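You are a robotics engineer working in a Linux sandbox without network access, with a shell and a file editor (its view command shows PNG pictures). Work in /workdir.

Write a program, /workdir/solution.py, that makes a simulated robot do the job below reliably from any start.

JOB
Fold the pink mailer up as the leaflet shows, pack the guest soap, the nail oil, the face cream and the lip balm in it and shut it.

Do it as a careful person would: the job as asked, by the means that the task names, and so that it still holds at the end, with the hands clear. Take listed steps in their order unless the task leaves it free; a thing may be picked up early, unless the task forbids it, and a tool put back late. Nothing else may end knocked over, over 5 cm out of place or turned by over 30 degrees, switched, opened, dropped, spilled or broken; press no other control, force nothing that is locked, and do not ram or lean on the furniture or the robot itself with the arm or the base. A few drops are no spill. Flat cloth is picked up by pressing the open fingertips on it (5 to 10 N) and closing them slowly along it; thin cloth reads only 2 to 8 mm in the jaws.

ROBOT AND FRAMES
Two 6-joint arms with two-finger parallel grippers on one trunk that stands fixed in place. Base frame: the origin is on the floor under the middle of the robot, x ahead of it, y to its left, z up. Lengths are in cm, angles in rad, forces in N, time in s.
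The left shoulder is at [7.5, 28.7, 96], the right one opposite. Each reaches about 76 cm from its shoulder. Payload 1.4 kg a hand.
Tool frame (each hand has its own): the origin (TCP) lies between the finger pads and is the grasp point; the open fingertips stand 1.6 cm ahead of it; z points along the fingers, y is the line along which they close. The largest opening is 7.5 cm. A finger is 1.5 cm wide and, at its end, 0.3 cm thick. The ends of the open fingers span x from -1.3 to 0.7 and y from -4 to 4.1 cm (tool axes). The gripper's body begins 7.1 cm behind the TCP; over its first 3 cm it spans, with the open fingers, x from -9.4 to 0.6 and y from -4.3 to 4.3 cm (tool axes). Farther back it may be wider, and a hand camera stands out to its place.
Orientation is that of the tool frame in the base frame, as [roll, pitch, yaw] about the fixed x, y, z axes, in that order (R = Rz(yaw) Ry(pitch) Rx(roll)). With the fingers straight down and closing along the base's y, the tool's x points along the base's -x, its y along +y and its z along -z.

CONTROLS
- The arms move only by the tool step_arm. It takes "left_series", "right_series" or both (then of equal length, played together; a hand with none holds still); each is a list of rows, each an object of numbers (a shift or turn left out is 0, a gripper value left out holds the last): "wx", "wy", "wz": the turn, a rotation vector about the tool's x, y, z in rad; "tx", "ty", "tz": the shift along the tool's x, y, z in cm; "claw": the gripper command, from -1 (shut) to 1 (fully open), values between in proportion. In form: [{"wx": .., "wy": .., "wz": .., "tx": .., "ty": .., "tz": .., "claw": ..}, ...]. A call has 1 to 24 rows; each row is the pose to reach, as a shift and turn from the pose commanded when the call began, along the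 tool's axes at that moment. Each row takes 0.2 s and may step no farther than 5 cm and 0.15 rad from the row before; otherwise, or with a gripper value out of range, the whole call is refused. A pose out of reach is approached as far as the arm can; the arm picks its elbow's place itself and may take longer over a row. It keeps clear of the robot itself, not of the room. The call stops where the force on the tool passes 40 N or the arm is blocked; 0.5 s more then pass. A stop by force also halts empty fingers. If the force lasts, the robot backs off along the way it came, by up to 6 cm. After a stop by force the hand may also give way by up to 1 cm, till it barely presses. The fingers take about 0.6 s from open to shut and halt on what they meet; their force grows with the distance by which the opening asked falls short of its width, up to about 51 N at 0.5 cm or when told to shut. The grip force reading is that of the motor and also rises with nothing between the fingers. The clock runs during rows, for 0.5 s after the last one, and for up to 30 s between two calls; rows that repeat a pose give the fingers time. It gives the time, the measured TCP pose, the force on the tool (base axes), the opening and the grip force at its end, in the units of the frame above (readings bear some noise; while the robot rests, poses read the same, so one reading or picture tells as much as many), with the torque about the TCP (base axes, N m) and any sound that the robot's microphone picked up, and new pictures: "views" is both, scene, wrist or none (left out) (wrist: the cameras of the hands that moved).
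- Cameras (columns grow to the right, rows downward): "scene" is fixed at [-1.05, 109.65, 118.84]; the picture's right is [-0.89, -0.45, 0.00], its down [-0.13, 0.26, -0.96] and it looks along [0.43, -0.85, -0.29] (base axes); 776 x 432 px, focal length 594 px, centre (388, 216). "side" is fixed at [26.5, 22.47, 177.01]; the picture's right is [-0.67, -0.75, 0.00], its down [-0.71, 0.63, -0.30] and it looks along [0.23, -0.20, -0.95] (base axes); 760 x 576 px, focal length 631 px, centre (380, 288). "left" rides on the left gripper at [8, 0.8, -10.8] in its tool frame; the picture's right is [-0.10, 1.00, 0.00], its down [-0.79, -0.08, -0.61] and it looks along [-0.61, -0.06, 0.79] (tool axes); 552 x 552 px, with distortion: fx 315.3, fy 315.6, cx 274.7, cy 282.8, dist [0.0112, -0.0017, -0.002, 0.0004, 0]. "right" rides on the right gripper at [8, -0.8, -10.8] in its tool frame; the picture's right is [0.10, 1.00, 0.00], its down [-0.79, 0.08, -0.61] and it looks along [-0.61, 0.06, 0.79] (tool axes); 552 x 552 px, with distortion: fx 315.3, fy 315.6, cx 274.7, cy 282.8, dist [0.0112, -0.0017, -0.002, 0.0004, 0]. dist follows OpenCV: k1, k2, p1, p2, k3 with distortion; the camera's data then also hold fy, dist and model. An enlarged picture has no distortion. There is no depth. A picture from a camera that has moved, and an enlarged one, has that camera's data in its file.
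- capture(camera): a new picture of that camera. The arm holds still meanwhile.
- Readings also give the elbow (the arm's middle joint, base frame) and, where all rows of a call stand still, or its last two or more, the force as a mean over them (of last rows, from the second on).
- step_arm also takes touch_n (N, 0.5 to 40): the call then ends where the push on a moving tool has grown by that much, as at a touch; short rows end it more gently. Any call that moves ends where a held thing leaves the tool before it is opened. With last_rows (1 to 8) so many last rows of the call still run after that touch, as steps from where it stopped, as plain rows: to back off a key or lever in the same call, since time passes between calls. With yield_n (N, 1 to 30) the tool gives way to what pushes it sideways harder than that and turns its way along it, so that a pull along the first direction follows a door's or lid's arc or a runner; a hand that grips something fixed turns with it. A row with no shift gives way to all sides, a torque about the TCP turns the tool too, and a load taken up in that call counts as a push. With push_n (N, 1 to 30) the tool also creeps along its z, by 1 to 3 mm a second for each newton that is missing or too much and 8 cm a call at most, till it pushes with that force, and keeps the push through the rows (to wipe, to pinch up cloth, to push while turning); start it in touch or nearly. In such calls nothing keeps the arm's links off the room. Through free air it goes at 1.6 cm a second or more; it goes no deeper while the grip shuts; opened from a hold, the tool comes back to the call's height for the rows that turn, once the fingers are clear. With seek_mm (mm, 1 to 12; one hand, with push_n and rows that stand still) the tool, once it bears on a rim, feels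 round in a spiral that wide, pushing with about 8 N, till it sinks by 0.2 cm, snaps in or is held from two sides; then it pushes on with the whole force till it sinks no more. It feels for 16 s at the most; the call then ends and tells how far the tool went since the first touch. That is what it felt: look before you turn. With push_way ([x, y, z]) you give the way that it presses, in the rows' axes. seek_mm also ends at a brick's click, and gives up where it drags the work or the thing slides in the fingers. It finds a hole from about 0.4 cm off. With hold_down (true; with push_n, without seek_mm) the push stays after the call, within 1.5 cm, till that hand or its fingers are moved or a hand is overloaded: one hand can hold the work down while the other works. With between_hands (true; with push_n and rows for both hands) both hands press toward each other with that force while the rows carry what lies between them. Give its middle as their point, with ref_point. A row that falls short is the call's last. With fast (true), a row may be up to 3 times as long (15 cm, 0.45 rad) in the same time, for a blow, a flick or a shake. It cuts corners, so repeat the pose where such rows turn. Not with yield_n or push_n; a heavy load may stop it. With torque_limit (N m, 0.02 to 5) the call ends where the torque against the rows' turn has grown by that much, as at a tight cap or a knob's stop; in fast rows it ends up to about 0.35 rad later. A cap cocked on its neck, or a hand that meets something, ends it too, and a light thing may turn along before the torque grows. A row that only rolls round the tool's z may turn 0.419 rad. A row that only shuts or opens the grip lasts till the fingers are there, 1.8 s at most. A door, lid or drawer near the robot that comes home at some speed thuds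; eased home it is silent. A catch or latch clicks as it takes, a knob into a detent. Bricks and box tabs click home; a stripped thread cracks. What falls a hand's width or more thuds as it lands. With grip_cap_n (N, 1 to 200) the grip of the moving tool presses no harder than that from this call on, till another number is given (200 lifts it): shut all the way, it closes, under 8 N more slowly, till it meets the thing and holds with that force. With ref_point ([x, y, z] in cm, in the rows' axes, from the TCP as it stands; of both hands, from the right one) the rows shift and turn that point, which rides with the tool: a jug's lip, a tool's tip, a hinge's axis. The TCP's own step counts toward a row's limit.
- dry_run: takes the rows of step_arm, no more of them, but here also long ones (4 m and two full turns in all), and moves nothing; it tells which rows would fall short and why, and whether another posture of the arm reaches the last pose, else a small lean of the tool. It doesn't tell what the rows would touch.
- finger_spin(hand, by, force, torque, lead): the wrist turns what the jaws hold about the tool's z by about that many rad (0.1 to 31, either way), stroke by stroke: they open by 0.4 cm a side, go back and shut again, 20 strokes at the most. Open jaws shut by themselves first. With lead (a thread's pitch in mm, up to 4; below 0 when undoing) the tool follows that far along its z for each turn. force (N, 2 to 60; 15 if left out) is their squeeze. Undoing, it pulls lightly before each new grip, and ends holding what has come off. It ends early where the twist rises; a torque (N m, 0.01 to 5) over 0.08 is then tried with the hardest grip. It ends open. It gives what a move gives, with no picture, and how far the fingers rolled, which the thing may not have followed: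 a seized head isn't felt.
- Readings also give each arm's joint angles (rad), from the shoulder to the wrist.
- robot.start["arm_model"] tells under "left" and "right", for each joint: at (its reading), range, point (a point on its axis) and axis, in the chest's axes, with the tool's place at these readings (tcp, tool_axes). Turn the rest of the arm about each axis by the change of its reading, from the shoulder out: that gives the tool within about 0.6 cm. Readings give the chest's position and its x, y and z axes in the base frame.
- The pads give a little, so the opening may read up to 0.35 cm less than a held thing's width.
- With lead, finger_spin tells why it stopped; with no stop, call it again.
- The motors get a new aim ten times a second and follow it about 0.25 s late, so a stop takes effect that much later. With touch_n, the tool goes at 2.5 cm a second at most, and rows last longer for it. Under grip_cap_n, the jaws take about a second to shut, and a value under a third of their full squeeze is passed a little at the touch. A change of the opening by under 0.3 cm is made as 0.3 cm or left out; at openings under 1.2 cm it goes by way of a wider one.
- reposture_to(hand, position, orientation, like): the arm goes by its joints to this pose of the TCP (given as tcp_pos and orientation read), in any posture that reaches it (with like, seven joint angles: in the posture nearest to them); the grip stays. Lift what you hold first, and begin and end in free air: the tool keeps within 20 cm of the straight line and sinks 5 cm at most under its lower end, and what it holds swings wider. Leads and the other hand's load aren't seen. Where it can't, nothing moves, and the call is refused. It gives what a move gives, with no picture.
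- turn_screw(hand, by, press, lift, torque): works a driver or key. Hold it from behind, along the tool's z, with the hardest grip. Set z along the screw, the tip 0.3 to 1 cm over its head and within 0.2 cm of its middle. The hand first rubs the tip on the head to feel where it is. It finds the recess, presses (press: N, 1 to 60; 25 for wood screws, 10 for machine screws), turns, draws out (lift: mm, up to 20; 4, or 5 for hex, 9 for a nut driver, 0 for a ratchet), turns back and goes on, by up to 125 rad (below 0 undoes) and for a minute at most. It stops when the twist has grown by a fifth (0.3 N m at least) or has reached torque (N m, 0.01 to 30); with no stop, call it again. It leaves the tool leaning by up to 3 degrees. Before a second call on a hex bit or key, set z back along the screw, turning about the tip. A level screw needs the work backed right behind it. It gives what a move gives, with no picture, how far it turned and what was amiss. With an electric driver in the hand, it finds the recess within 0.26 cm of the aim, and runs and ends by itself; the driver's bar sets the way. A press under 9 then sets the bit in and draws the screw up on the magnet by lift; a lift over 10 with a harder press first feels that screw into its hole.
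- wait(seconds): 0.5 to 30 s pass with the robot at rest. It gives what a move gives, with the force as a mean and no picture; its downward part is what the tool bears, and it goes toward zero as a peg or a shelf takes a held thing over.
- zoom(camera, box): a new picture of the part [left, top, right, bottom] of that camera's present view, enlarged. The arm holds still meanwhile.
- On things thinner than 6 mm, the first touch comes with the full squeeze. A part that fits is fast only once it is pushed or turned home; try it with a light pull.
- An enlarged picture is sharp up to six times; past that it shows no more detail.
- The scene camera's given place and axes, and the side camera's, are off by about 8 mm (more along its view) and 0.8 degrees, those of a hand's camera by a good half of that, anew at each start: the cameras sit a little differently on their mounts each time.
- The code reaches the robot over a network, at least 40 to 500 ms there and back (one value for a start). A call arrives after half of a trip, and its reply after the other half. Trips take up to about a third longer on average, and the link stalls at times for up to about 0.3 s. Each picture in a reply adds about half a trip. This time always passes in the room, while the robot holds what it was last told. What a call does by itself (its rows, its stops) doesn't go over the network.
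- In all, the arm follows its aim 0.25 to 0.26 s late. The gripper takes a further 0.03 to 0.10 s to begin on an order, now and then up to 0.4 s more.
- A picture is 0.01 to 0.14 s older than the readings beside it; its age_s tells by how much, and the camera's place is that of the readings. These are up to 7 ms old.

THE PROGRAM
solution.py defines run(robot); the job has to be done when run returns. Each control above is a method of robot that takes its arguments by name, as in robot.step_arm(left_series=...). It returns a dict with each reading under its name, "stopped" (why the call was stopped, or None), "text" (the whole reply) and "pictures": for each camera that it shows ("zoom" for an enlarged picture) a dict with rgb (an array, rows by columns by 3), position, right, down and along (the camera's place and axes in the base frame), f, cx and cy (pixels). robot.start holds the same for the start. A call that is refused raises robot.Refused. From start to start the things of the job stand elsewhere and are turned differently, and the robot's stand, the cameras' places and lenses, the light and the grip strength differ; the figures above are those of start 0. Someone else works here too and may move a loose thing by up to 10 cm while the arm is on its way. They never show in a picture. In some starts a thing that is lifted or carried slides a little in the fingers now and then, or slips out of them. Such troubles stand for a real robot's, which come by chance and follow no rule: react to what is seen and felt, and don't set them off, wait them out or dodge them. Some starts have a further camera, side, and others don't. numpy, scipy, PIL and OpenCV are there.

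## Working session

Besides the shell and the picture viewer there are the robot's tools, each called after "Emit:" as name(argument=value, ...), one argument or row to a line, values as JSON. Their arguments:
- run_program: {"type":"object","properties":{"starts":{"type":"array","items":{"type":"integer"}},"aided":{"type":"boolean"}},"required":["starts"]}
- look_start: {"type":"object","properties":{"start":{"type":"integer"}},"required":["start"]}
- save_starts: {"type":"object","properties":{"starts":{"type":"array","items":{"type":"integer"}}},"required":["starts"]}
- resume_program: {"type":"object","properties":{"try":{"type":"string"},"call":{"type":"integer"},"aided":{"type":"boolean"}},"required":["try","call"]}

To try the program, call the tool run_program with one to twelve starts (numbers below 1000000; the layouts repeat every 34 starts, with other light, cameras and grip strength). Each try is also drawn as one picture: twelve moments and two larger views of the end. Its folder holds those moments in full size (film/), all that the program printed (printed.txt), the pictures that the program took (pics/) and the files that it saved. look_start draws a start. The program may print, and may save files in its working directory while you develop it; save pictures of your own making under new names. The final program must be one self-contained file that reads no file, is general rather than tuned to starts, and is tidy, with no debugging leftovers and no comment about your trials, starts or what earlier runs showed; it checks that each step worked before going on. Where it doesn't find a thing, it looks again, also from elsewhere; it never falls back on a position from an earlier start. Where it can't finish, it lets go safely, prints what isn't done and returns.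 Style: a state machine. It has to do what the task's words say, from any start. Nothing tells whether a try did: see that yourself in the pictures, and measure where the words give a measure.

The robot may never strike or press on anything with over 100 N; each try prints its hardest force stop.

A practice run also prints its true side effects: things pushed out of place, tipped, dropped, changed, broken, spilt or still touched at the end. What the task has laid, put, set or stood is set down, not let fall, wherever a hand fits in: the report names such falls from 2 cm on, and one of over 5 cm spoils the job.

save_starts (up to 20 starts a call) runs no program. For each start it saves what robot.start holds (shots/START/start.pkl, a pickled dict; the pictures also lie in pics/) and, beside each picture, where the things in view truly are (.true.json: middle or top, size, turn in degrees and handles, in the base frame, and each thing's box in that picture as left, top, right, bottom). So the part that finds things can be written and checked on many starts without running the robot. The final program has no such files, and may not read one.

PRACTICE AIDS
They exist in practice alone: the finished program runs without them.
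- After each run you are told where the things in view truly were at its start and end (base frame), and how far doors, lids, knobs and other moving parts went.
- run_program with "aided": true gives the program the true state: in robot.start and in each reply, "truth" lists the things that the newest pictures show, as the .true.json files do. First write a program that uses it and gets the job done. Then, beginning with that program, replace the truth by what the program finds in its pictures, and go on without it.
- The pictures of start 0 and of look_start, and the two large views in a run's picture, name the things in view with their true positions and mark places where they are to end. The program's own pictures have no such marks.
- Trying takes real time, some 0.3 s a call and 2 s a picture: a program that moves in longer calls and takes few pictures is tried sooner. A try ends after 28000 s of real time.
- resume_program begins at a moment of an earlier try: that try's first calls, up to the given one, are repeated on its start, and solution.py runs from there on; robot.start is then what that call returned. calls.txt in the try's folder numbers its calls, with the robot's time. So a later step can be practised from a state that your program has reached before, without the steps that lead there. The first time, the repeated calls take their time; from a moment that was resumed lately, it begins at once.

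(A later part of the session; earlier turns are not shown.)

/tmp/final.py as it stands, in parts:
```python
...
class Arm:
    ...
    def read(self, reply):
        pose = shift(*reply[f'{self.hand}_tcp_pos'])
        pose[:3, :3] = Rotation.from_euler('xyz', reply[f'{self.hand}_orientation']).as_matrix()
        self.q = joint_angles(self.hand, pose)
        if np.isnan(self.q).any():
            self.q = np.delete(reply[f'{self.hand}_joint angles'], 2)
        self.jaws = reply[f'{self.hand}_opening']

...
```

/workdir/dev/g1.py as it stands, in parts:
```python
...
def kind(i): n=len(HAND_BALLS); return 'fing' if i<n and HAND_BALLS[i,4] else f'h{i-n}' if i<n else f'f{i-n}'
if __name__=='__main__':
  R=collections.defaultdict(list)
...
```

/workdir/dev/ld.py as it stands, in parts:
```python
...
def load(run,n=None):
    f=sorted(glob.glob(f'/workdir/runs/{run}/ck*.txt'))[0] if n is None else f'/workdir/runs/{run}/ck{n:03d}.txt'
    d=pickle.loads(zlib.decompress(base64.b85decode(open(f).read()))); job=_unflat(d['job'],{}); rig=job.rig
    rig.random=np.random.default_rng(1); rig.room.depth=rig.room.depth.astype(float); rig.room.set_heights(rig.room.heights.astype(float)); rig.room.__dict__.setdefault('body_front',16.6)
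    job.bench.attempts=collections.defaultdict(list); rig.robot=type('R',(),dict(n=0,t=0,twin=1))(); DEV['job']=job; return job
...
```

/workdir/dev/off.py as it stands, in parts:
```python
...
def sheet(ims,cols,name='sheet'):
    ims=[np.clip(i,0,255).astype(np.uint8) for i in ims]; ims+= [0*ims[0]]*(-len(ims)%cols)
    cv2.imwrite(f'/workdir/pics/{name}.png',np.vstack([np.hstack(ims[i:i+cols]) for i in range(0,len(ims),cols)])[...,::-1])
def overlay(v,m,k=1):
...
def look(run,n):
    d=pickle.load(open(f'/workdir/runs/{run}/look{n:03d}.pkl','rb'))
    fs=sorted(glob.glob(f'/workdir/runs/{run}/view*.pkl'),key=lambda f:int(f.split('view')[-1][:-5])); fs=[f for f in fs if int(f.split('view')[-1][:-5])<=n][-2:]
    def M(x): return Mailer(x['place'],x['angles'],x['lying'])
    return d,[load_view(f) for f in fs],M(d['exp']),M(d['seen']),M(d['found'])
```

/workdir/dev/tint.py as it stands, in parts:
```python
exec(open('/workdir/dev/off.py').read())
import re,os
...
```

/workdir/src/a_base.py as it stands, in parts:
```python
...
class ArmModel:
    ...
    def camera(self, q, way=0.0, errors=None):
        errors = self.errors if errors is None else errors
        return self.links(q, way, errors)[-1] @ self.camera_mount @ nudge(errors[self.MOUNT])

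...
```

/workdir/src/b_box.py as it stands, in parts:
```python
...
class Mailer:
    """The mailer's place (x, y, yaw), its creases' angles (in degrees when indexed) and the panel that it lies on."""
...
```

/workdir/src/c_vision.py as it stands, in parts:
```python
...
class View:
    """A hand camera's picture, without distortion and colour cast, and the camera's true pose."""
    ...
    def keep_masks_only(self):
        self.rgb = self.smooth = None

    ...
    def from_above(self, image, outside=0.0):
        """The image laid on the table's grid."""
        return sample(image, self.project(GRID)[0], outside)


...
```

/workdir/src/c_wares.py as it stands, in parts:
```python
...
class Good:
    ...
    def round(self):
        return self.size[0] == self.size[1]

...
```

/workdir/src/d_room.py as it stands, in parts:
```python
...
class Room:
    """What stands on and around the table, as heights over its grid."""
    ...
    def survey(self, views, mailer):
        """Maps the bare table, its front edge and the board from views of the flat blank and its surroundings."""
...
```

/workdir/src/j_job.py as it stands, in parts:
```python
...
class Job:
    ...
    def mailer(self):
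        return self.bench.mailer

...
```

```bash
cd /workdir && for d in runs/*; do n=$(ls $d/view0[0-5]*.pkl 2>/dev/null | wc -l); [ $n -gt 12 ] && echo -n "$(basename $d):$n "; done; echo; ls runs/083_start726532 | head -20; ls runs/083_start726532/pics | head -12; ls runs/084_start726532 | head -50; df -h /workdir | tail -1
```

```text
012_start12:24 012_start15:24 012_start18:24 012_start20:24 012_start4:24 012_start5:24 013_start15:22 013_start4:23 013_start7:21 030_start0:23 030_start15:23 030_start2:23 030_start4:23 034_start0:21 034_start15:21 034_start18:21 034_start2:21 034_start4:21 037_start0:21 037_start15:22 037_start18:22 037_start2:22 037_start4:22 054_start0:24 054_start1:25 054_start15:25 054_start2:26 054_start3:25 054_start4:24 055_start10:23 055_start11:22 055_start12:23 055_start13:24 055_start14:22 055_start17:25 055_start22:25 055_start5:24 055_start6:24 055_start7:20 055_start8:24 055_start9:25 057_start10:24 057_start11:23 057_start14:23 057_start16:24 057_start46:24 057_start7:23 057_start9:24 062_start19:23 062_start20:23 062_start21:24 062_start44:23 062_start46:24 062_start48:23 062_start51:24 068_start13:24 068_start14:23 068_start21:24 068_start48:23 068_start51:24 068_start6:24 068_start8:24 071_start34:24 071_start35:23 071_start36:23 071_start37:24 071_start38:24 071_start49:25 071_start85:24 075_start39:24 075_start40:24 075_start41:23 075_start42:24 075_start43:24 075_start45:23 075_start56:26 077_start28:23 084_start726532:23 084_start824416:24 084_start826518:23 084_start886020:23 
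calls.txt
film
film.png
pics
printed.txt
solution.py
000_left.json
000_left.png
000_right.json
000_right.png
000_scene.json
000_scene.png
000_side.json
000_side.png
001_right.json
001_right.png
004_left.json
004_left.png
calls.txt
ck057.txt
ck068.txt
ck078.txt
ck089.txt
ck106.txt
ck122.txt
ck141.txt
ck154.txt
ck167.txt
ck178.txt
ck193.txt
ck210.txt
ck221.txt
ck235.txt
ck246.txt
ck262.txt
ck273.txt
ck286.txt
ck299.txt
ck303.txt
ck307.txt
ck311.txt
ck315.txt
ck328.txt
ck372.txt
ck383.txt
ck398.txt
ck416.txt
ck435.txt
ck450.txt
ck466.txt
ck483.txt
ck500.txt
ck517.txt
ck535.txt
ck545.txt
ck562.txt
ck583.txt
ck602.txt
ck613.txt
ck633.txt
ck644.txt
ck659.txt
ck669.txt
ck679.txt
film
film.png
log.txt
look068.pkl
/dev/vda        252G  8.9G   73G  11% /
```

```bash
cd /workdir && cat dev/top.py; cat dev/x.py | head -80; cat runs/083_start726532/pics/$(ls runs/083_start726532/pics | grep json | sed -n 6p)
```

```text
"""python dev/top.py RUN_startS pic,pic COLS: wrist pictures drawn from above"""
import cv2,numpy as np,glob,json,sys
def top(f,z=74.5,k=4):
    c=json.load(open(f[:-4]+'.json')); c=c.get('camera',c); im=cv2.imread(f)
    x,y=np.meshgrid(np.arange(80,15,-1/k),np.arange(45,-25,-1/k),indexing='ij'); p=np.stack([x,y,0*x+z],-1)-c['position']
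    l=p@np.array([c['right'],c['down'],c['along']]).T; l[...,2]=np.maximum(l[...,2],.1)
    return cv2.remap(im,(l[...,0]/l[...,2]*c['f']+c['cx']).astype('f4'),(l[...,1]/l[...,2]*c['f']+c['cy']).astype('f4'),cv2.INTER_LINEAR),x,y
d='/workdir/runs/'+sys.argv[1]+'/pics/'
if len(sys.argv)==2:
    for f in sorted(glob.glob(d+'*.png')):
        im,x,y=top(f,77,2); b,g,r=(im.astype(float)+2).transpose(2,0,1); m=(b/g>1.12)&(r/g<0.92)&(y<15)&(x>35)&(x<65)
        if m.sum()>15: print(f.split('/')[-1][:5],(round(np.median(x[m])),round(np.median(y[m]))),end=' ')
else:
    ims=[]
    for n in sys.argv[2].split(','):
        im=top(glob.glob(d+f'{int(n):03d}_*.png')[0])[0]; cv2.putText(im,n,(3,14),0,.5,(0,255,255),1); ims.append(im)
    c=int(sys.argv[3]); ims+=[ims[0]*0]*(-len(ims)%c); cv2.imwrite('/workdir/pics/sheet.png',np.vstack([np.hstack(ims[k:k+c]) for k in range(0,len(ims),c)]))

import traceback, time, base64, zlib, io
WATCH=0; STOP=None
def fixed_truth(rig,at,size=60):
    r=rig.robot; return sum((zoom(r,c,at,size).get('truth') or [] for c in ['scene']),[])
def tip_force(a):
    M=np.array([yielding(a.hand,a.q,e) for e in np.eye(3)]).T; w=1/np.array([.3,.6,.5,.4,.4,.4])
    return np.linalg.lstsq(np.r_[M*w[:,None],.0005*np.eye(3)],np.r_[(a.aim-a.q)*w,0,0,0],rcond=None)[0]
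_OWN=('Job','Rig','Arm','ArmModel','WhiteBalance','Room','Bench','Packer','Good','Mailer')
def _flat(o,memo):
    if type(o).__name__ in _OWN:
        if id(o) in memo: return ('@ref',id(o))
        memo[id(o)]=1; return ('@obj',id(o),type(o).__name__,{k:_flat(v.astype(np.float16) if k in('depth','heights') else v,memo) for k,v in o.__dict__.items() if k not in('robot','reply','near','random','attempts','last_stroke')})
    if type(o) is dict: return {k:_flat(v,memo) for k,v in o.items()}
    if type(o) is list: return [_flat(v,memo) for v in o]
    return o
def _unflat(o,memo):
    if type(o) is tuple and len(o) and isinstance(o[0],str) and o[0]=='@ref': return memo[o[1]]
    if type(o) is tuple and len(o) and isinstance(o[0],str) and o[0]=='@obj':
        c=globals()[o[2]]; x=memo[o[1]]=c.__new__(c); x.__dict__.update(_unflat(o[3],memo)); return x
    if type(o) is dict: return {k:_unflat(v,memo) for k,v in o.items()}
    if type(o) is list: return [_unflat(v,memo) for v in o]
    return o
def checkpoint(job):
    r=job.rig.robot
    if not Spy.twin: open(f'ck{r.n:03d}.txt','w').write(base64.b85encode(zlib.compress(pickle.dumps(dict(job=_flat(job,{}),n=r.n,state=DEV['state'],off=DEV['off'])))).decode())
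def restore(robot,txts):
    ds=[pickle.loads(zlib.decompress(base64.b85decode(t))) for t in txts[:1 if Spy.twin else 99]]; js=[_unflat(d['job'],{}) for d in ds]
    d,job=min(zip(ds,js),key=lambda e:sum(np.abs(a.q-np.delete(robot.start[h+'_joint angles'],2)).sum() for h,a in e[1].rig.arms.items()))
    rig=job.rig; rig.robot=Spy(robot); rig.robot.n=d['n']; rig.random=np.random.default_rng(1); rig.reply=robot.start; rig.room.depth=rig.room.depth.astype(float); rig.room.set_heights(rig.room.heights.astype(float))
    for a in rig.arms.values(): a.read(robot.start)
    job.bench.attempts=collections.defaultdict(list); [job.__dict__.setdefault(k,v) for k,v in dict(mends=collections.Counter(),pinches=collections.Counter(),latched=set(),last_stroke={}).items()]; rig.room.__dict__.setdefault('body_front',16.6)
    DEV.update(job=job,state=d['state'],off=d['off']); return job
DEV=dict(job=None,state='survey',off=np.eye(4),truths=[],p0=None)
def wrap_method(cls,name):
    def deco(f):
        old=getattr(cls,name); g=lambda s,*a,**k: f(old,s,*a,**k); g.__name__=name; setattr(cls,name,g)
    return deco
def own_place(T):
    p=true_place(T)
    if p is None: return None
    P=DEV['off']@on_table(p); return np.array([*P[:2,3],np.arctan2(P[1,0],P[0,0])])
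def dplace(a,b): return None if b is None else np.r_[a[:2]-b[:2],wrap(a[2]-b[2])]
@wrap_method(Rig,'view')
def _(old,s,*a):
    v=old(s,*a); DEV['truths'].append(s.robot.truth or []); DEV['views']=DEV.get('views',[])[-1:]+[v]; return v
@wrap_method(Bench,'look')
def _(old,b):
    exp,seen,loose=b.mailer,b.seen,list(b.loose); DEV['truths']=[]; t=time.process_time(); r=b.rig.robot
    try: old(b)
    finally:
        T=sum(DEV['truths'][-2:],[]); A=true_angles(T); m=b.mailer
        if not Spy.twin: pickle.dump(dict(exp=exp.__dict__,seen=seen.__dict__,found=m.__dict__,loose=loose,fixed=b.fixed,A=A,p=own_place(T)),open(f'look{r.n:03d}.pkl','wb'))
        log(f'  LOOK {r.n} {r.t:.0f}s n{len(DEV["truths"])} sh{shown_share(m,DEV["views"]):.2f} cpu{time.process_time()-t:.0f}',pp(m.place),m.lying[:4]*(m.lying!='base'),brief({k:m[k] for k in NAMES if k not in b.fixed}),'\n       err',pp(dplace(m.place,own_place(T))),brief({k:m[k]-A[k] for k in A}))
    checkpoint(DEV['job'])
@wrap_method(Bench,'confirm')
def _(old,b,hand):
    m=b.mailer
    try: old(b,hand)
    finally:
        v=DEV['views'][-1:]; f=relocated(m,v); log(f'     confirm {b.rig.robot.n} {hand[0]}',pp(dplace(f.place,m.place)),f'agree {agreement(m,v,4):.0f}>{agreement(f,v,4):.0f} sh{shown_share(f,v):.2f}','true',pp(dplace(m.place,own_place(DEV['truths'][-1]))))
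@wrap_method(Bench,'make')
def _(old,b,st,p): log(plan_text(st,p),'call',b.rig.robot.n); old(b,st,p)
@wrap_method(Bench,'perform')
def _(old,b,design,*a): log('--',design.__name__,*a); old(b,design,*a)
@wrap_method(Bench,'pull')
def _(old,b): log('    pull call',b.rig.robot.n); r=old(b); log('       ->',r and pp(b.mailer.place)); return r
for _n in ('carry','drag'):
    @wrap_method(Bench,_n)
    def _(old,b,goals):
        log('   ',old.__name__,'to',pp(goals[0]),'call',b.rig.robot.n); r=old(b,goals); log('       ->',r and pp(b.mailer.place)); return r
@wrap_method(Bench,'follow')
def _(old,b,hand,poses,openings,forces=np.zeros((1,3))):
    old(b,hand,poses,openings,forces); r=b.rig.robot; a=b.rig.arms[hand]; tip=tip_of(poses[-1]); R=b.mailer.pose[:3,:3]; extra=''
    if WATCH and DEV['state'] in WATCH: T=zoom(r,'scene',(tip+b.mailer.pose[:3,3]+[0,0,4])/2 if DEV['state']!='pack_goods' else tip,44).get('truth'); extra=pp(own_place(T))+' '+brief({k:v for k,v in true_angles(T).items() if k not in b.fixed})
    log('      .',r.n,hand[0],'err',np.round((tip_of(a.pose)-tip)@R,1),'F',np.round(tip_force(a)@R,1),'jaw',round(a.jaws,2),extra)
def good_text(g,T):
    t=[t for t in T if t['name']==g.name]
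    if g.pose is None: return f'{g.name} ?'
    s=f'{g.name} {np.round(g.pose[:3,3],1)} yaw {np.arctan2(g.pose[1,0],g.pose[0,0])/DEG:.0f}'
{"position": [29.19, 25.21, 105.96], "right": [0.0977, 0.9952, -0.0034], "down": [0.7805, -0.0745, 0.6207], "along": [0.6175, -0.0633, -0.7841], "f": 315.3, "cx": 274.7, "cy": 282.8, "fy": 315.6, "dist": [0.0112, -0.0017, -0.002, 0.0004, 0], "model": "radial", "age_s": 0.046}
```

```bash
cd /workdir && head -8 runs/083_start726532/calls.txt | cut -c1-300; cat > dev/maps.py <<'EOF'
# caches table/wood votes of the surveys of dev runs
exec(open('/workdir/dev/off.py').read()); LV=load_view
exec(open('/workdir/dev/ld.py').read())
def survey_of(run):
    job=load(run); n=int(sorted(glob.glob(f'/workdir/runs/{run}/ck*.txt'))[0][-7:-4])
    fs=[f for f in sorted(glob.glob(f'/workdir/runs/{run}/view*.pkl')) if int(f.split('view')[-1][:-5])<=n]
    vs=[]
    for f in fs:
        v=LV(f); v.pose=job.rig.arms[v.hand].model.camera(v.q,v.way); v.top=v.from_above(v.rgb).astype(np.uint8); v.keep_masks_only(); v.d=None; vs.append(v)
    return job,vs
if __name__=='__main__':
    os.makedirs('/workdir/dev/mc',exist_ok=True)
    for run in sys.argv[1:]:
        run=os.path.basename(run)
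        try: job,vs=survey_of(run)
        except Exception as e: print(run,'x',repr(e)[:80]); continue
        out=[dict(pose=v.pose,focal=v.focal,centre=v.centre,top=v.top,**{k:np.packbits(getattr(v,k)) for k in('bare','wood','hidden','pink')}) for v in vs]
        pickle.dump((job.bench.mailer.place,out),open(f'/workdir/dev/mc/{run}.pkl','wb')); print(run,len(vs),end=' ',flush=True)
EOF
timeout 550 python dev/maps.py runs/05[457]_start* runs/06[28]_start* runs/07[157]_start* runs/084_start* 2>&1 | tail -5; cat shots/20/pics/*scene.true.json | head -60
```

```text
1 0.1 s capture
2 2.1 s step_arm
3 2.9 s reposture_to
4 3.0 s capture
5 6.0 s step_arm
6 6.8 s reposture_to
7 6.9 s capture
8 9.4 s step_arm
054_start0 23 054_start1 29 054_start15 24 054_start2 29 054_start3 24 054_start4 23 055_start10 22 055_start11 22 055_start12 22 055_start13 23 055_start14 22 055_start17 24 055_start22 24 055_start5 23 055_start6 23 055_start7 x IndexError('list index out of range')
055_start8 23 055_start9 x IndexError('list index out of range')
057_start10 23 057_start11 22 057_start14 22 057_start16 23 057_start46 23 057_start7 23 057_start9 23 062_start19 22 062_start20 22 062_start21 23 062_start44 22 062_start46 23 062_start48 22 062_start51 24 068_start13 23 068_start14 22 068_start21 23 068_start48 22 068_start51 24 068_start6 23 068_start8 23 071_start34 23 071_start35 22 071_start36 23 071_start37 24 071_start38 23 071_start49 24 071_start85 23 075_start39 23 075_start40 23 075_start41 23 075_start42 23 075_start43 23 075_start45 22 075_start56 25 077_start28 23 084_start726532 23 084_start824416 24 084_start826518 22 084_start886020 22 {"time_s": 0.0, "things": [{"name": "pink mailer", "centre": [43.2, 31.1, 74.1], "size": [18.6, 11.3, 0.3], "yaw": -92.0, "tilt": 0, "foot_top_z":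 [74.0, 74.3], "box": [280, 267, 425, 334]}, {"name": "guest soap", "centre": [56.4, -8.7, 75.6], "size": [5.4, 3.4, 2.0], "yaw": -173.0, "tilt": 0, "foot_top_z": [74.6, 76.6], "box": [390, 201, 419, 216]}, {"name": "pink mailer inside", "top": [43.6, 31.1, 74.3], "size": [14.2, 8.6], "yaw": -92.0}, {"name": "nail oil", "centre": [46.8, 0.2, 75.8], "size": [5.6, 2.4, 2.4], "yaw": -173.0, "tilt": 0, "foot_top_z": [74.6, 77.0], "box": [412, 216, 444, 234]}, {"name": "face cream", "centre": [47.7, -9.8, 75.9], "size": [3.6, 3.6, 2.6], "yaw": -173.0, "tilt": 0, "foot_top_z": [74.6, 77.2], "box": [435, 203, 453, 220]}, {"name": "lip balm", "centre": [55.4, 1.3, 75.4], "size": [3.4, 3.4, 1.7], "yaw": -173.0, "tilt": 0, "foot_top_z": [74.6, 76.3], "box": [377, 215, 394, 228]}, {"name": "pink mailer front wall", "centre": [34.6, 31.5, 74.1], "moves": "turns", "axis": [0.04, 1.0, 0.0], "pivot": [37.5, 31.4, 74.1], "now": 0.0, "shut_open": [90.0, 0.0], "box": [354, 282, 460, 346]}, {"name": "pink mailer right front ear", "centre": [34.3, 20.0, 74.1], "handles": [[34.6, 18.0, 74.1]], "moves": "turns", "axis": [-1.0, 0.04, 0.0], "pivot": [34.2, 22.5, 74.1], "now": -0.0, "shut_open": [90.0, 0.0], "box": [426, 271, 465, 290]}, {"name": "pink mailer right outer wall", "centre": [42.7, 18.9, 74.1], "moves": "turns", "axis": [-1.0, 0.04, 0.0], "pivot": [42.8, 21.8, 74.1], "now": -0.0, "shut_open": [90.0, 0.0], "box": [361, 256, 443, 282]}, {"name": "pink mailer right wall top", "centre": [42.5, 15.7, 74.1], "moves": "turns", "axis": [-1.0, 0.04, 0.0], "pivot": [42.5, 16.0, 74.1], "now": 0.0, "shut_open": [90.0, 0.0], "box": [383, 255, 442, 269]}, {"name": "pink mailer back wall", "centre": [51.7, 30.8, 74.1], "moves": "turns", "axis": [-0.04, -1.0, 0.0], "pivot": [48.8, 30.9, 74.1], "now":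 -0.0, "shut_open": [90.0, 0.0], "box": [250, 260, 359, 310]}, {"name": "pink mailer left front ear", "centre": [35.2, 42.9, 74.1], "handles": [[35.7, 44.9, 74.1]], "moves": "turns", "axis": [1.0, -0.04, 0.0], "pivot": [34.9, 40.5, 74.1], "now": -0.0, "shut_open": [90.0, 0.0], "box": [332, 332, 393, 362]}, {"name": "pink mailer right back ear", "centre": [51.1, 19.3, 74.1], "handles": [[50.6, 17.4, 74.1]], "moves": "turns", "axis": [-1.0, 0.04, 0.0], "pivot": [51.4, 21.8, 74.1], "now": 0.0, "shut_open": [90.0, 0.0], "box": [332, 253, 375, 267]}, {"name": "pink mailer left outer wall", "centre": [43.6, 43.4, 74.1], "moves": "turns", "axis": [1.0, -0.04, 0.0], "pivot": [43.5, 40.5, 74.1], "now": -0.0, "shut_open": [90.0, 0.0], "box": [247, 311, 352, 356]}, {"name": "pink mailer right inner wall", "centre": [42.4, 12.5, 74.1], "handles": [[42.3, 10.4, 74.1]], "moves": "turns", "axis": [-1.0, 0.04, 0.0], "pivot": [42.5, 15.3, 74.1], "now": 0.0, "shut_open": [90.0, 0.0], "box": [385, 246, 455, 268]}, {"name": "pink mailer left wall top", "centre": [43.8, 46.6, 74.1], "moves": "turns", "axis": [1.0, -0.04, 0.0], "pivot": [43.8, 46.3, 74.1], "now": 0.0, "shut_open": [90.0, 0.0], "box": [247, 329, 320, 357]}]}
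```

```bash
cd /workdir && cat > dev/maps2.py <<'EOF'
exec(open('/workdir/dev/ld.py').read())
def cached(run):
    place,out=pickle.load(open(f'/workdir/dev/mc/{run}.pkl','rb')); vs=[]
    for d in out:
        v=View.__new__(View); v.__dict__.update(d)
        for k in('bare','wood','hidden','pink'): setattr(v,k,np.unpackbits(d[k])[:552*552].reshape(552,552)>0)
        vs.append(v)
    return Mailer(place),vs
RUNS=[os.path.basename(f)[:-4] for f in sorted(glob.glob('/workdir/dev/mc/*.pkl'))]
def photo(vs):
    seen=np.array([v.from_above(v.hidden,1.0)<.1 for v in vs]); t=np.where(seen[...,None],np.array([v.top for v in vs]),np.nan)
    import warnings; warnings.simplefilter('ignore'); return np.nan_to_num(np.nanmedian(t,0)).astype(np.uint8),seen.sum(0)
def pic(run,k=3):
    m,vs=cached(run); r=Room(); r.survey(vs,m); im,seen=photo(vs); wood=sum(v.from_above(v.wood) for v in vs)
    bad=r.free&(wood>0.5*seen)&(wood>1.5)&(r.depth>3)
    im=cv2.resize(im,None,fx=k,fy=k,interpolation=cv2.INTER_LINEAR); F=cv2.resize(r.free.astype(np.uint8),None,fx=k,fy=k,interpolation=0)
    im[cv2.resize(bad.astype(np.uint8),None,fx=k,fy=k,interpolation=0)>0]=255,0,0
    cv2.drawContours(im,cv2.findContours(F,cv2.RETR_LIST,cv2.CHAIN_APPROX_NONE)[0],-1,(0,255,0),1)
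    im=np.ascontiguousarray(im[15*k:95*k,35*k:135*k][::-1,::-1]); cv2.putText(im,f'{run[:3]}_{run[9:]} {bad.sum()}',(2,12),0,.42,(255,255,0),1); return im,bad.sum()
def sheet(ims,cols,name='sheet'):
    ims=list(ims)+[0*ims[0]]*(-len(ims)%cols); cv2.imwrite(f'/workdir/pics/{name}.png',np.vstack([np.hstack(ims[i:i+cols]) for i in range(0,len(ims),cols)])[...,::-1])
if __name__=='__main__':
    P={r:pic(r) for r in RUNS}; o=sorted(P,key=lambda r:-P[r][1]); print([(r,int(P[r][1])) for r in o])
    sheet([P[r][0] for r in o[:13]+['062_start20','084_start726532']],5)
EOF
timeout 500 python dev/maps2.py
```

```text
[('057_start46', 207), ('054_start1', 193), ('055_start11', 147), ('057_start11', 143), ('062_start46', 137), ('071_start38', 137), ('071_start34', 121), ('054_start0', 116), ('084_start824416', 98), ('075_start45', 89), ('075_start41', 61), ('055_start17', 57), ('071_start49', 49), ('055_start8', 45), ('057_start7', 44), ('071_start37', 40), ('054_start15', 36), ('054_start3', 35), ('055_start6', 32), ('055_start22', 27), ('071_start36', 26), ('075_start40', 23), ('054_start2', 22), ('068_start6', 22), ('068_start21', 21), ('084_start826518', 20), ('057_start10', 19), ('062_start21', 19), ('055_start10', 18), ('071_start35', 18), ('062_start19', 17), ('062_start48', 16), ('057_start9', 15), ('075_start43', 15), ('071_start85', 14), ('055_start12', 12), ('075_start39', 9), ('068_start8', 8), ('084_start886020', 8), ('054_start4', 7), ('068_start48', 7), ('075_start56', 7), ('075_start42', 6), ('084_start726532', 6), ('062_start20', 3), ('068_start14', 3), ('068_start51', 3), ('055_start13', 2), ('055_start14', 2), ('055_start5', 2), ('057_start14', 2), ('068_start13', 2), ('077_start28', 2), ('062_start44', 1), ('062_start51', 1), ('057_start16', 0)]
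```

View /workdir/pics/sheet.png

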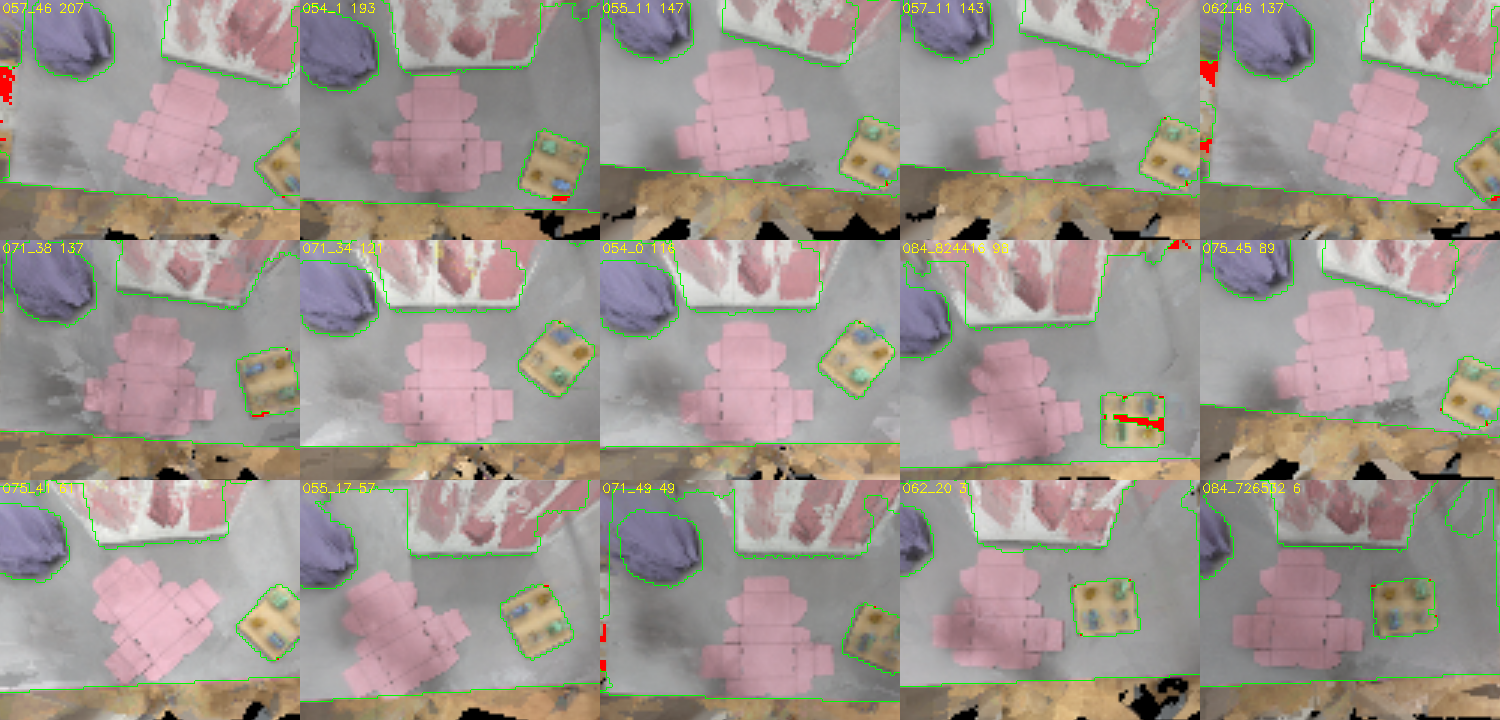

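```bash
cd /workdir && sed -n 50,135p runs/083_start726532/calls.txt | awk '{printf "%s:%s:%s ", $1,$2,substr($4,1,4)}'; echo; python dev/top.py 083_start726532 | cut -c1-900; echo; python dev/sum.py 084 726532 0 125 | cut -c1-200 | head -50
```

```text
50:105.5:capt 51:110.2:step 52:110.2:capt 53:115.9:step 54:118.1:step 55:118.1:capt 56:121.8:step 57:121.9:capt 58:154.9:step 59:159.4:step 60:164.8:step 61:166.0:step 62:166.1:capt 63:171.5:step 64:172.9:step 65:192.9:step 66:193.9:step 67:197.3:step 68:197.4:capt 69:197.5:capt 70:228.3:step 71:232.5:step 72:237.8:step 73:238.6:step 74:238.7:capt 75:243.8:step 76:246.6:step 77:250.4:step 78:250.4:capt 79:250.6:capt 80:280.4:step 81:282.6:step 82:288.0:step 83:289.2:step 84:289.2:capt 85:294.7:step 86:299.0:step 87:302.8:step 88:305.8:step 89:305.9:capt 90:306.0:capt 91:314.8:step 92:314.8:capt 93:317.7:step 94:319.9:step 95:324.1:step 96:326.7:step 97:328.3:wait 98:333.7:step 99:336.2:step 100:338.6:step 101:343.6:wait 102:346.4:step 103:349.0:step 104:354.2:step 105:357.5:step 106:363.6:wait 107:368.3:step 108:371.8:step 109:375.8:step 110:375.8:capt 111:375.9:capt 112:384.9:step 113:385.0:capt 114:387.9:step 115:391.3:step 116:393.6:step 117:394.6:step 118:395.6:step 119:396.5:step 120:397.5:step 121:417.6:wait 122:420.3:step 123:422.9:step 124:425.3:step 125:427.3:step 126:427.4:capt 127:427.5:capt 128:434.1:step 129:434.1:capt 130:437.0:step 131:440.8:step 132:443.6:step 133:444.8:step 134:446.6:step 135:448.0:step 
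000_l (46, 0) 000_s (42, 6) 000_s (47, 0) 004_l (46, 0) 008_l (46, -1) 010_l (46, 0) 019_l (44, 2) 030_l (46, 1) 035_l (45, 2) 057_r (48, 1) 073_r (46, -2) 087_l (49, -2) 088_r (46, 0) 099_l (46, -2) 100_r (48, 1) 138_r (48, -8) 155_l (46, -10) 205_r (48, -8) 218_l (44, -11) 223_l (44, -7) 231_l (47, -10) 275_l (44, -8) 276_r (48, -8) 312_r (47, -8) 315_l (44, -10) 316_r (46, -8) 325_r (48, -9) 333_l (44, -8) 334_r (46, -8) 342_l (44, -10) 348_r (49, -8) 357_r (48, -8) 365_l (44, -8) 366_r (46, -8) 369_l (44, -8) 374_r (47, -8) 379_r (48, -8) 389_l (46, -10) 390_r (48, -8) 394_l (45, -10) 395_r (47, -8) 398_l (46, -10) 399_r (48, -8) 402_l (45, -10) 403_r (48, -8) 407_l (45, -10) 411_l (45, -10) 415_l (46, -10) 416_r (48, -8) 420_l (46, -10) 421_r (48, -8) 424_l (44, -9) 425_r (46, -8) 428_l (44, -9) 432_l (44, -8) 478_r (47, -8) 

== 084_start726532
SURVEY 57 true (43.14 31.16 -2.2) (43.14 31.19 -2.2) est (43.41 31.50 -2.0) views 20 / 23 spots 0 edge 28.2 board [51. -3. 74.]
turning_page drag > 68  (38 33 -24) 
drag > 78  (37 33 -29) 
[l-0.50 @78] T:84 left lost card; > 89  (43 28 -27) back=17
turning_page [l-0.47 @89] > 106  back=36 front=62
front [l-0.21 @106] > 122  front=79
```

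```bash
cd /workdir && ls runs/083_start726532/pics/*.png | xargs -n1 basename | cut -c1-5 | sed -n 5,50p | tr '\n' ' '; echo; grep capture runs/083_start726532/calls.txt | cut -d' ' -f1 | head -46 | tr '\n' ' '; grep -E "drag|->|LOOK" runs/084_start726532/log.txt | head -12 | cut -c1-150
```

```text
001_r 004_l 008_l 010_l 013_l 015_l 019_l 023_l 026_l 030_l 033_l 035_l 039_l 043_l 049_r 053_r 057_r 060_r 062_r 064_r 067_r 071_r 073_r 080_l 087_l 088_r 094_l 099_l 100_r 106_l 112_l 113_r 116_r 137_l 138_r 140_r 155_l 156_r 158_l 176_l 177_r 181_r 192_l 193_r 197_r 204_l 
1 4 7 9 11 13 16 19 21 24 26 28 31 34 38 41 44 46 48 50 52 55 57 62 68 69 74 78 79 84 89 90 92 110 111 113 126 127 129 145 146 149 159 160 163 170     drag to (37.45 34.62 -105.1) call 57
       -> (35.83 34.64 -37.5)
  LOOK 68 181s n2 sh0.98 cpu4 (37.99 32.52 -23.9)   
    drag to (35.54 33.16 -33.6) call 68
       -> (35.54 33.16 -33.6)
  LOOK 78 230s n2 sh0.97 cpu4 (36.64 32.68 -28.7)   
  LOOK 89 259s n2 sh0.98 cpu5 (43.09 28.29 -27.0) back back=17 
  LOOK 106 317s n2 sh0.93 cpu5 (43.61 28.13 -26.7)  front=62 back=36 
  LOOK 122 372s n2 sh0.91 cpu4 (43.67 28.11 -26.7)  front=79 back=35 
  LOOK 141 435s n2 sh0.90 cpu4 (43.49 28.16 -26.3)  front=79 back=80 
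  LOOK 154 481s n2 sh0.90 cpu4 (43.50 28.24 -26.2)  front=74 back=80 lfe=89 
       -> (32.42 20.55 0.1)
```

```bash
cd /workdir && sed -i 's/np.arange(45,-25,-1\/k)/np.arange(60,-20,-1\/k)/' dev/top.py && python dev/top.py 083_start726532 71,73,80,87,88,94,99,100,106,112,113,116 4
```

```text
(no output)
```

View /workdir/pics/sheet.png

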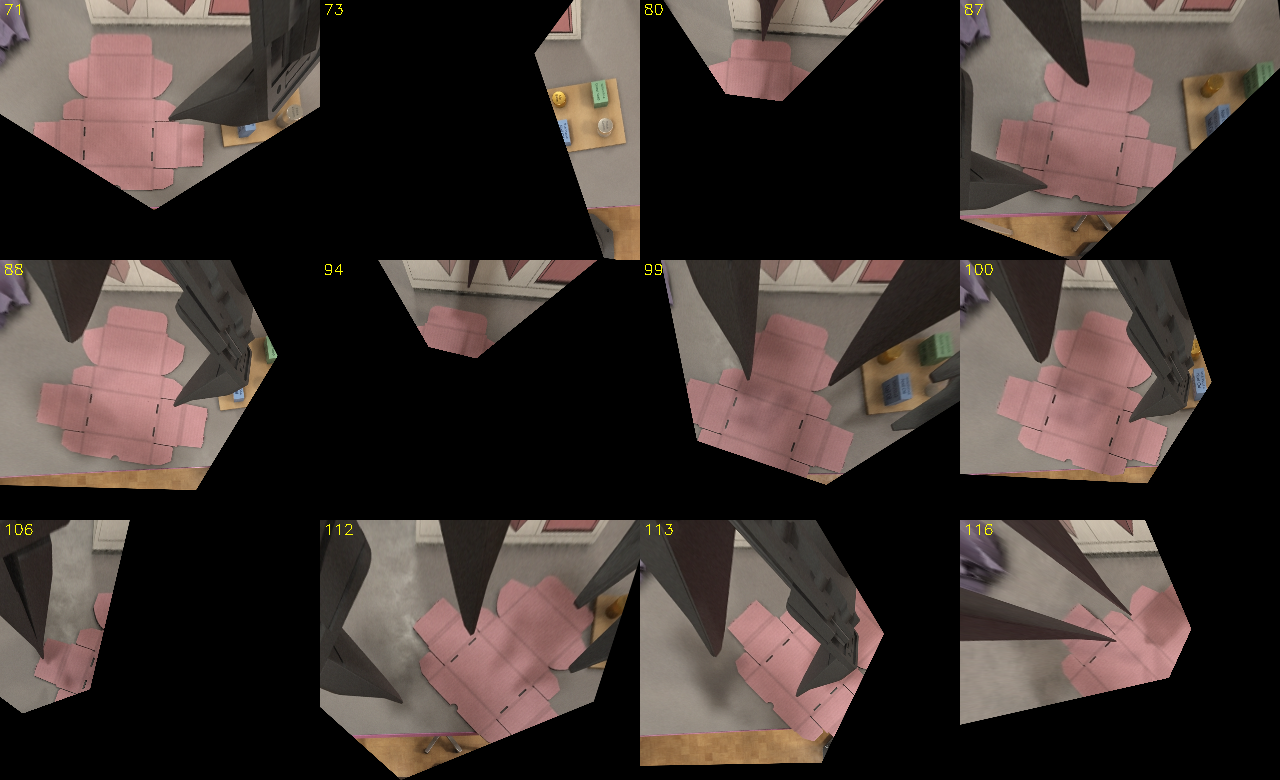

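```bash
cd /workdir && cat > /tmp/c.py <<'EOF'
import glob,json,numpy as np,cv2
A=[f for f in sorted(glob.glob('runs/083_start726532/pics/*.json')) if not '/000' in f][:24]
B=[f for f in sorted(glob.glob('runs/084_start726532/pics/*.json')) if not '/000' in f and ('left' in f or 'right' in f)][:24]
for a,b in zip(A,B):
    p,q=json.load(open(a)),json.load(open(b))
    print(a[-13:-5],b[-13:-5],np.round(np.array(p['position'])-q['position'],1),round(np.abs(cv2.imread(a[:-4]+'png').astype(float)-cv2.imread(b[:-4]+'png')).mean(),1))
EOF
python /tmp/c.py; grep -n "default_rng" src/*.py; sed -n 1,260p src/e_rig.py | sed -n 60,260p
```

```text
01_right 01_right [0. 0. 0.] 0.0
004_left 004_left [0. 0. 0.] 0.1
008_left 008_left [ 0.  0. -0.] 3.8
010_left 010_left [ 0.  0. -0.] 2.3
013_left 013_left [-0.1 -0.  -0. ] 2.5
015_left 015_left [-0.  -0.1 -0. ] 1.9
019_left 019_left [ 0. -0.  0.] 3.1
023_left 023_left [ 0. -0.  0.] 1.4
026_left 026_left [ 0. -0. -0.] 2.6
030_left 030_left [ 0.1 -0.   0. ] 3.0
033_left 033_left [-0.   0.1  0. ] 2.6
035_left 035_left [ 0.   0.1 -0. ] 4.7
039_left 039_left [-0.   0.  -0.1] 1.0
043_left 043_left [ 0.   0.  -0.2] 2.3
49_right 49_right [-0. -0. -0.] 2.7
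53_right 53_right [-0.  0.  0.] 4.1
57_right 57_right [ 0.1  0.1 -0. ] 5.4
60_right 60_right [ 0.   0.3 -0. ] 5.0
62_right 62_right [ 0.1 -0.   0. ] 4.1
64_right 64_right [-0.1  0.2 -0. ] 3.7
67_right 67_right [ 0.   0.  -0.1] 3.5
71_right 71_right [-0.   0.1  0.2] 6.4
73_right 73_right [ 0.  -0.1 -0.1] 3.7
080_left 080_left [ 1.1 -6.  -1.3] 21.2
src/e_rig.py:80:        self.random = np.random.default_rng(0)


def strides(poses):
    """The shift and the turn from each pose to the next."""
    six = as_six(inv(poses[:-1]) @ poses[1:])
    return np.linalg.norm(six[:, :3], axis=1), np.linalg.norm(six[:, 3:], axis=1)


def subdivided(rows, counts):
    """The rows after the first, with each step cut into so many equal ones."""
    return np.concatenate([np.linspace(a, b, int(n) + 1)[1:] for a, b, n in zip(rows[:-1], rows[1:], counts)])


class Rig:
    """Moves the arms along true poses and takes views."""

    def __init__(self, robot):
        self.robot = robot
        self.arms = {hand: Arm(hand, robot.start) for hand in SIDE}
        self.room = Room()
        self.random = np.random.default_rng(0)
        self.reply = robot.start
        self.clicks = 0

    def note(self, reply):
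        self.reply = reply
        self.clicks += sum(line.count('click') for line in reply['text'].splitlines() if line.startswith('heard'))
        for arm in self.arms.values():
            arm.read(reply)

    def view(self, hand):
        arm = self.arms[hand]
        picture = self.robot.capture(camera=hand)['pictures'][hand]
        balls = np.r_[np.c_[arm.balls(), BALL_RADII + 0.35][BEHIND_TIP < 10],
                      np.c_[self.arms[OTHER[hand]].balls(), BALL_RADII + 0.5]]
        return View(picture, arm.balance, hand, arm.q, arm.way, arm.model.camera(arm.q, arm.way), balls)

    def wait(self, seconds):
        self.note(self.robot.wait(seconds=float(seconds)))

    def play(self, paths):
        """Runs paths of rows (six joint angles and the opening), one for each hand that moves."""
        length, orders = max(len(path) for path in paths.values()), {}
        for hand, path in paths.items():
            path = np.asarray(path)[np.minimum(np.arange(length), len(path) - 1)]
            if joint_room(path[:, :6]).min() < -0.03:
                raise Trouble(f'the {hand} arm cannot reach')
            orders[hand] = np.c_[self.arms[hand].orders(path[:, :6]), path[:, 6]]
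        orders = {hand: orders.get(hand, np.tile([*arm.told, arm.opening], (length, 1)))
                  for hand, arm in self.arms.items()}
        while any(len(rows) for rows in orders.values()):
            orders = self.step(orders)

    def step(self, orders):
        """Makes one call out of the first of these orders and returns those that are left."""
        orders = {hand: np.r_[[[*self.arms[hand].told, self.arms[hand].opening]], rows]
                  for hand, rows in orders.items()}
        far, turned = np.max([strides(tool_pose(hand, rows[:, :6])) for hand, rows in orders.items()], 0)
        counts = np.ceil(np.maximum(far / 4.6, turned / 0.14) + 1e-6)
        orders = {hand: np.r_[rows[:1], subdivided(rows, counts)] for hand, rows in orders.items()}
        series = {f'{hand}_series': self.arms[hand].series(rows[1:ROWS + 1]) for hand, rows in orders.items()}
        self.note(self.robot.step_arm(**series))
        done = self.rows_done(orders)
        return {hand: rows[done + 1:] for hand, rows in orders.items()}

    def rows_done(self, orders):
        """How many rows the last call has run; if it ended early, what the arms are told now is worked out."""
        short = re.search(r'(\w+) hand out of reach.*?row (\d+).*?short by ([\d.]+) cm', self.reply['text'])
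        lost_touch = re.search(r'row (\d+).*held thing left', self.reply['stopped'] or '')
        if lost_touch:
            for arm in self.arms.values():
                arm.told, arm.adrift = arm.q, True
            return int(lost_touch[1]) - 1
        if not short and not self.reply['stopped']:
            return ROWS
        if "robot's body" in self.reply['text']:
            self.room.body_front = min(self.room.body_front + 0.5, 18.6)
        for hand, arm in self.arms.items():
            arm.forget_aim()
            if not self.reply['stopped']:
                ends = orders[hand][int(short[2]) - 1:][:2, :6]
                share = min(float(short[3]) / (strides(tool_pose(hand, ends))[0][0] + 0.01), 1) * (hand == short[1])
                arm.told = ends[1] + share * (ends[0] - ends[1])
        raise Trouble(f'a move was cut short: {self.reply["stopped"] or "out of reach"}')

    def grip(self, hand, opening, force):
        """Moves the fingers alone; from now on they squeeze no harder than this force."""
        self.arms[hand].opening = opening
        rows = [{'claw': float(2 * opening / WIDE - 1)}] * 6
        self.note(self.robot.step_arm(**{f'{hand}_series': rows}, grip_cap_n=float(force)))
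        if self.reply['stopped']:
            for arm in self.arms.values():
                arm.told, arm.adrift = arm.q, True

    def clearance(self, hand, q, opening, things=()):
        """For each posture, the smallest gap of the arm and its load to the room, the other arm and the things."""
        arm = self.arms[hand]
        balls = arm_balls(arm.model, q, opening)
        gaps = [self.room.gaps(balls).min(-1), self.room.body_gap(balls),
                gap_between(balls, self.arms[OTHER[hand]].balls()) - 1.5]
        gaps += [(thing.distance(balls) - BALL_RADII).min(-1) for thing in things]
        if arm.load is not None:
            gaps += [thing.distance(apply(arm.model.tool(q), arm.load)).min(-1) for thing in things]
        return np.min(gaps, 0)

    def detour(self, hand, ends, size):
        """Random postures between two ends: the hand draws back from each, and swings out by about this much."""
        model = self.arms[hand].model
        up, back = self.random.uniform(0, [[8], [10]], (2, 2)) * self.random.integers(0, 2, (2, 2))
        drawn = shift(z=up) @ model.tool(ends) @ shift(z=-back)
        near = model.joints(drawn)
        far = model.joints(shift(*size * (self.random.normal(0, 6, (2, 3)) + [-5, 3 * SIDE[hand], 7]).T) @ drawn)
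        far = far + self.random.uniform(0, 0.4) * (far[::-1] - far) * self.random.integers(0, 2, (2, 1))
        vias = np.r_[near[:1], far, near[1:]]
        return np.r_[ends[:1], np.clip(vias[np.isfinite(vias).all(1)], JOINT_LOW + 0.06, JOINT_HIGH - 0.06), ends[1:]]

    def route(self, hand, goal, opening, things=(), margin=1.5):
        """Rows through free air to a goal; the fingers take their new opening half way."""
        if joint_room(goal) < 0:
            raise Trouble(f'the {hand} arm cannot reach')
        ends, end_openings = np.array([self.arms[hand].aim, goal]), [self.arms[hand].jaws, opening]
        end_gaps = self.clearance(hand, ends, end_openings, things)
        best, shortest, attempts = None, np.inf, 1500
        for attempt in itertools.takewhile(lambda count: count < attempts, itertools.count()):
            stops = self.detour(hand, ends, self.random.uniform(0, min(0.4 + attempt / 40, 1.8))) if attempt else ends
            fine = np.r_[stops[:1], subdivided(stops, [12] * (len(stops) - 1))]
            far, turned = strides(tool_pose(hand, fine))
            time = np.r_[0, np.cumsum(np.maximum(far / 3.0, turned / 0.11) + 1e-6)]
            if time[-1] < shortest:
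                ticks = np.linspace(0, time[-1], 2 * int(np.ceil(time[-1])) + 1)
                path = np.array([np.interp(ticks, time, column) for column in fine.T]).T
                openings = np.where(ticks < 0.5 * time[-1], *end_openings)
                needed = np.minimum(end_gaps[0] + 0.3 * ticks, end_gaps[1] + 0.3 * ticks[::-1]) - 0.3
                if (self.clearance(hand, path, openings, things) >= np.minimum(margin, needed)).all():
                    best = np.c_[path, np.where(ticks < 0.5 * time[-1], self.arms[hand].opening, opening)][2::2]
                    shortest, attempts = time[-1], min(attempts, attempt + 25 * bool(attempt))
        if best is None:
            raise Trouble(f'the {hand} arm finds no free way')
        return best

    def travel(self, hand, goal, opening=None, things=(), margin=1.5):
        arm = self.arms[hand]
        rows = self.route(hand, goal, arm.opening if opening is None else opening, things, margin)
        self.play({hand: np.r_[rows, rows[-1:]]})
        if not arm.adrift and len(rows) > 4:
            arm.lags.append((arm.told - arm.q) * arm.way)
        self.anchor(hand)

    def anchor(self, hand):
        """Rows count from the pose last commanded; after one fell short, that pose is set anew."""
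        arm = self.arms[hand]
        if arm.adrift:
            pose = tool_pose(hand, arm.told)
            with contextlib.suppress(self.robot.Refused):
                self.note(self.robot.reposture_to(
                    hand=hand, position=pose[:3, 3].tolist(), like=np.insert(arm.told, 2, 0).tolist(),
                    orientation=Rotation.from_matrix(pose[:3, :3]).as_euler('xyz').tolist()))
                arm.adrift = False

    def viewpoints(self, hand, target, distance, things=(), wanted=40):
        """Free postures from which the hand's camera sees the target over the fingers, from as far as it takes."""
        model, found = self.arms[hand].model, np.zeros((0, 6))
        bearing = np.arctan2(target[1] - 30 * SIDE[hand], target[0] - 6)
        for far in distance * 1.18**np.arange(1, 7):
            pitch, lean, roll = self.random.uniform([-60, -40, -100], [25, 40, 100], (1500, 3)).T * DEG
            tools = turn(EZ, bearing) @ turn(EY, pitch) @ turn(EX, lean) @ turn(EZ, roll) @ DOWN
            ranges = self.random.uniform(0.75 * far, far, (1500, 1))
            sight = ranges * unit(EZ - self.random.uniform(0.2, 0.48, (1500, 1)) * EY)
            aimed = apply(tools @ model.camera_mount, sight[:, None])[:, 0]
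            q = model.joints(shift(*(target - aimed).T) @ tools)
            q = q[ease(q) > 0.1][:8 * wanted]
            if len(q):
                found = np.r_[found, q[self.clearance(hand, q, WIDE, things) > 3.5]]
            if len(found) >= wanted:
                break
        if not len(found):
            raise Trouble(f'the {hand} hand cannot look there')
        return found

    def in_sight(self, cameras, points, shapes=()):
        """Which of the points each camera shows, past its fingers and these shapes of the mailer."""
        local = apply(inv(cameras), points)
        x, y = np.moveaxis(local[..., :2] / np.maximum(local[..., 2:], 1), -1, 0)
        shown = (np.abs(x) < 0.83) & (y > -0.83) & (y < np.where(np.abs(x) < 0.27, 0.7, -0.08))
        for frames in map(Mailer.frames, shapes):
            shown &= [card_hits(frames, eye, points).min(0) > 0.98 for eye in cameras[:, :3, 3]]
        return shown

    def face(self, hand, target, distance, things=(), rate=None):
        """Turns a hand's camera on a target, from the pose that rates best."""
        arm = self.arms[hand]
        q = self.viewpoints(hand, target, distance, things)[:120]
        ring = turn(EZ, np.arange(0, 6.2, 0.4))[:, :3, 0]

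        def steep_and_wide(cameras):
            return (unit(cameras[:, :3, 3] - target)[:, 2]
                    + self.in_sight(cameras, target + distance / 3 * ring).mean(1) / 3
                    + self.in_sight(cameras, target + 3 * ring + EZ, things[:1]).mean(1))

        scores = (rate or steep_and_wide)(arm.model.camera(q))
        self.travel(hand, q[np.argmax(scores - 0.08 * np.abs(q - arm.aim).max(1))], WIDE, things, 2.5)
```

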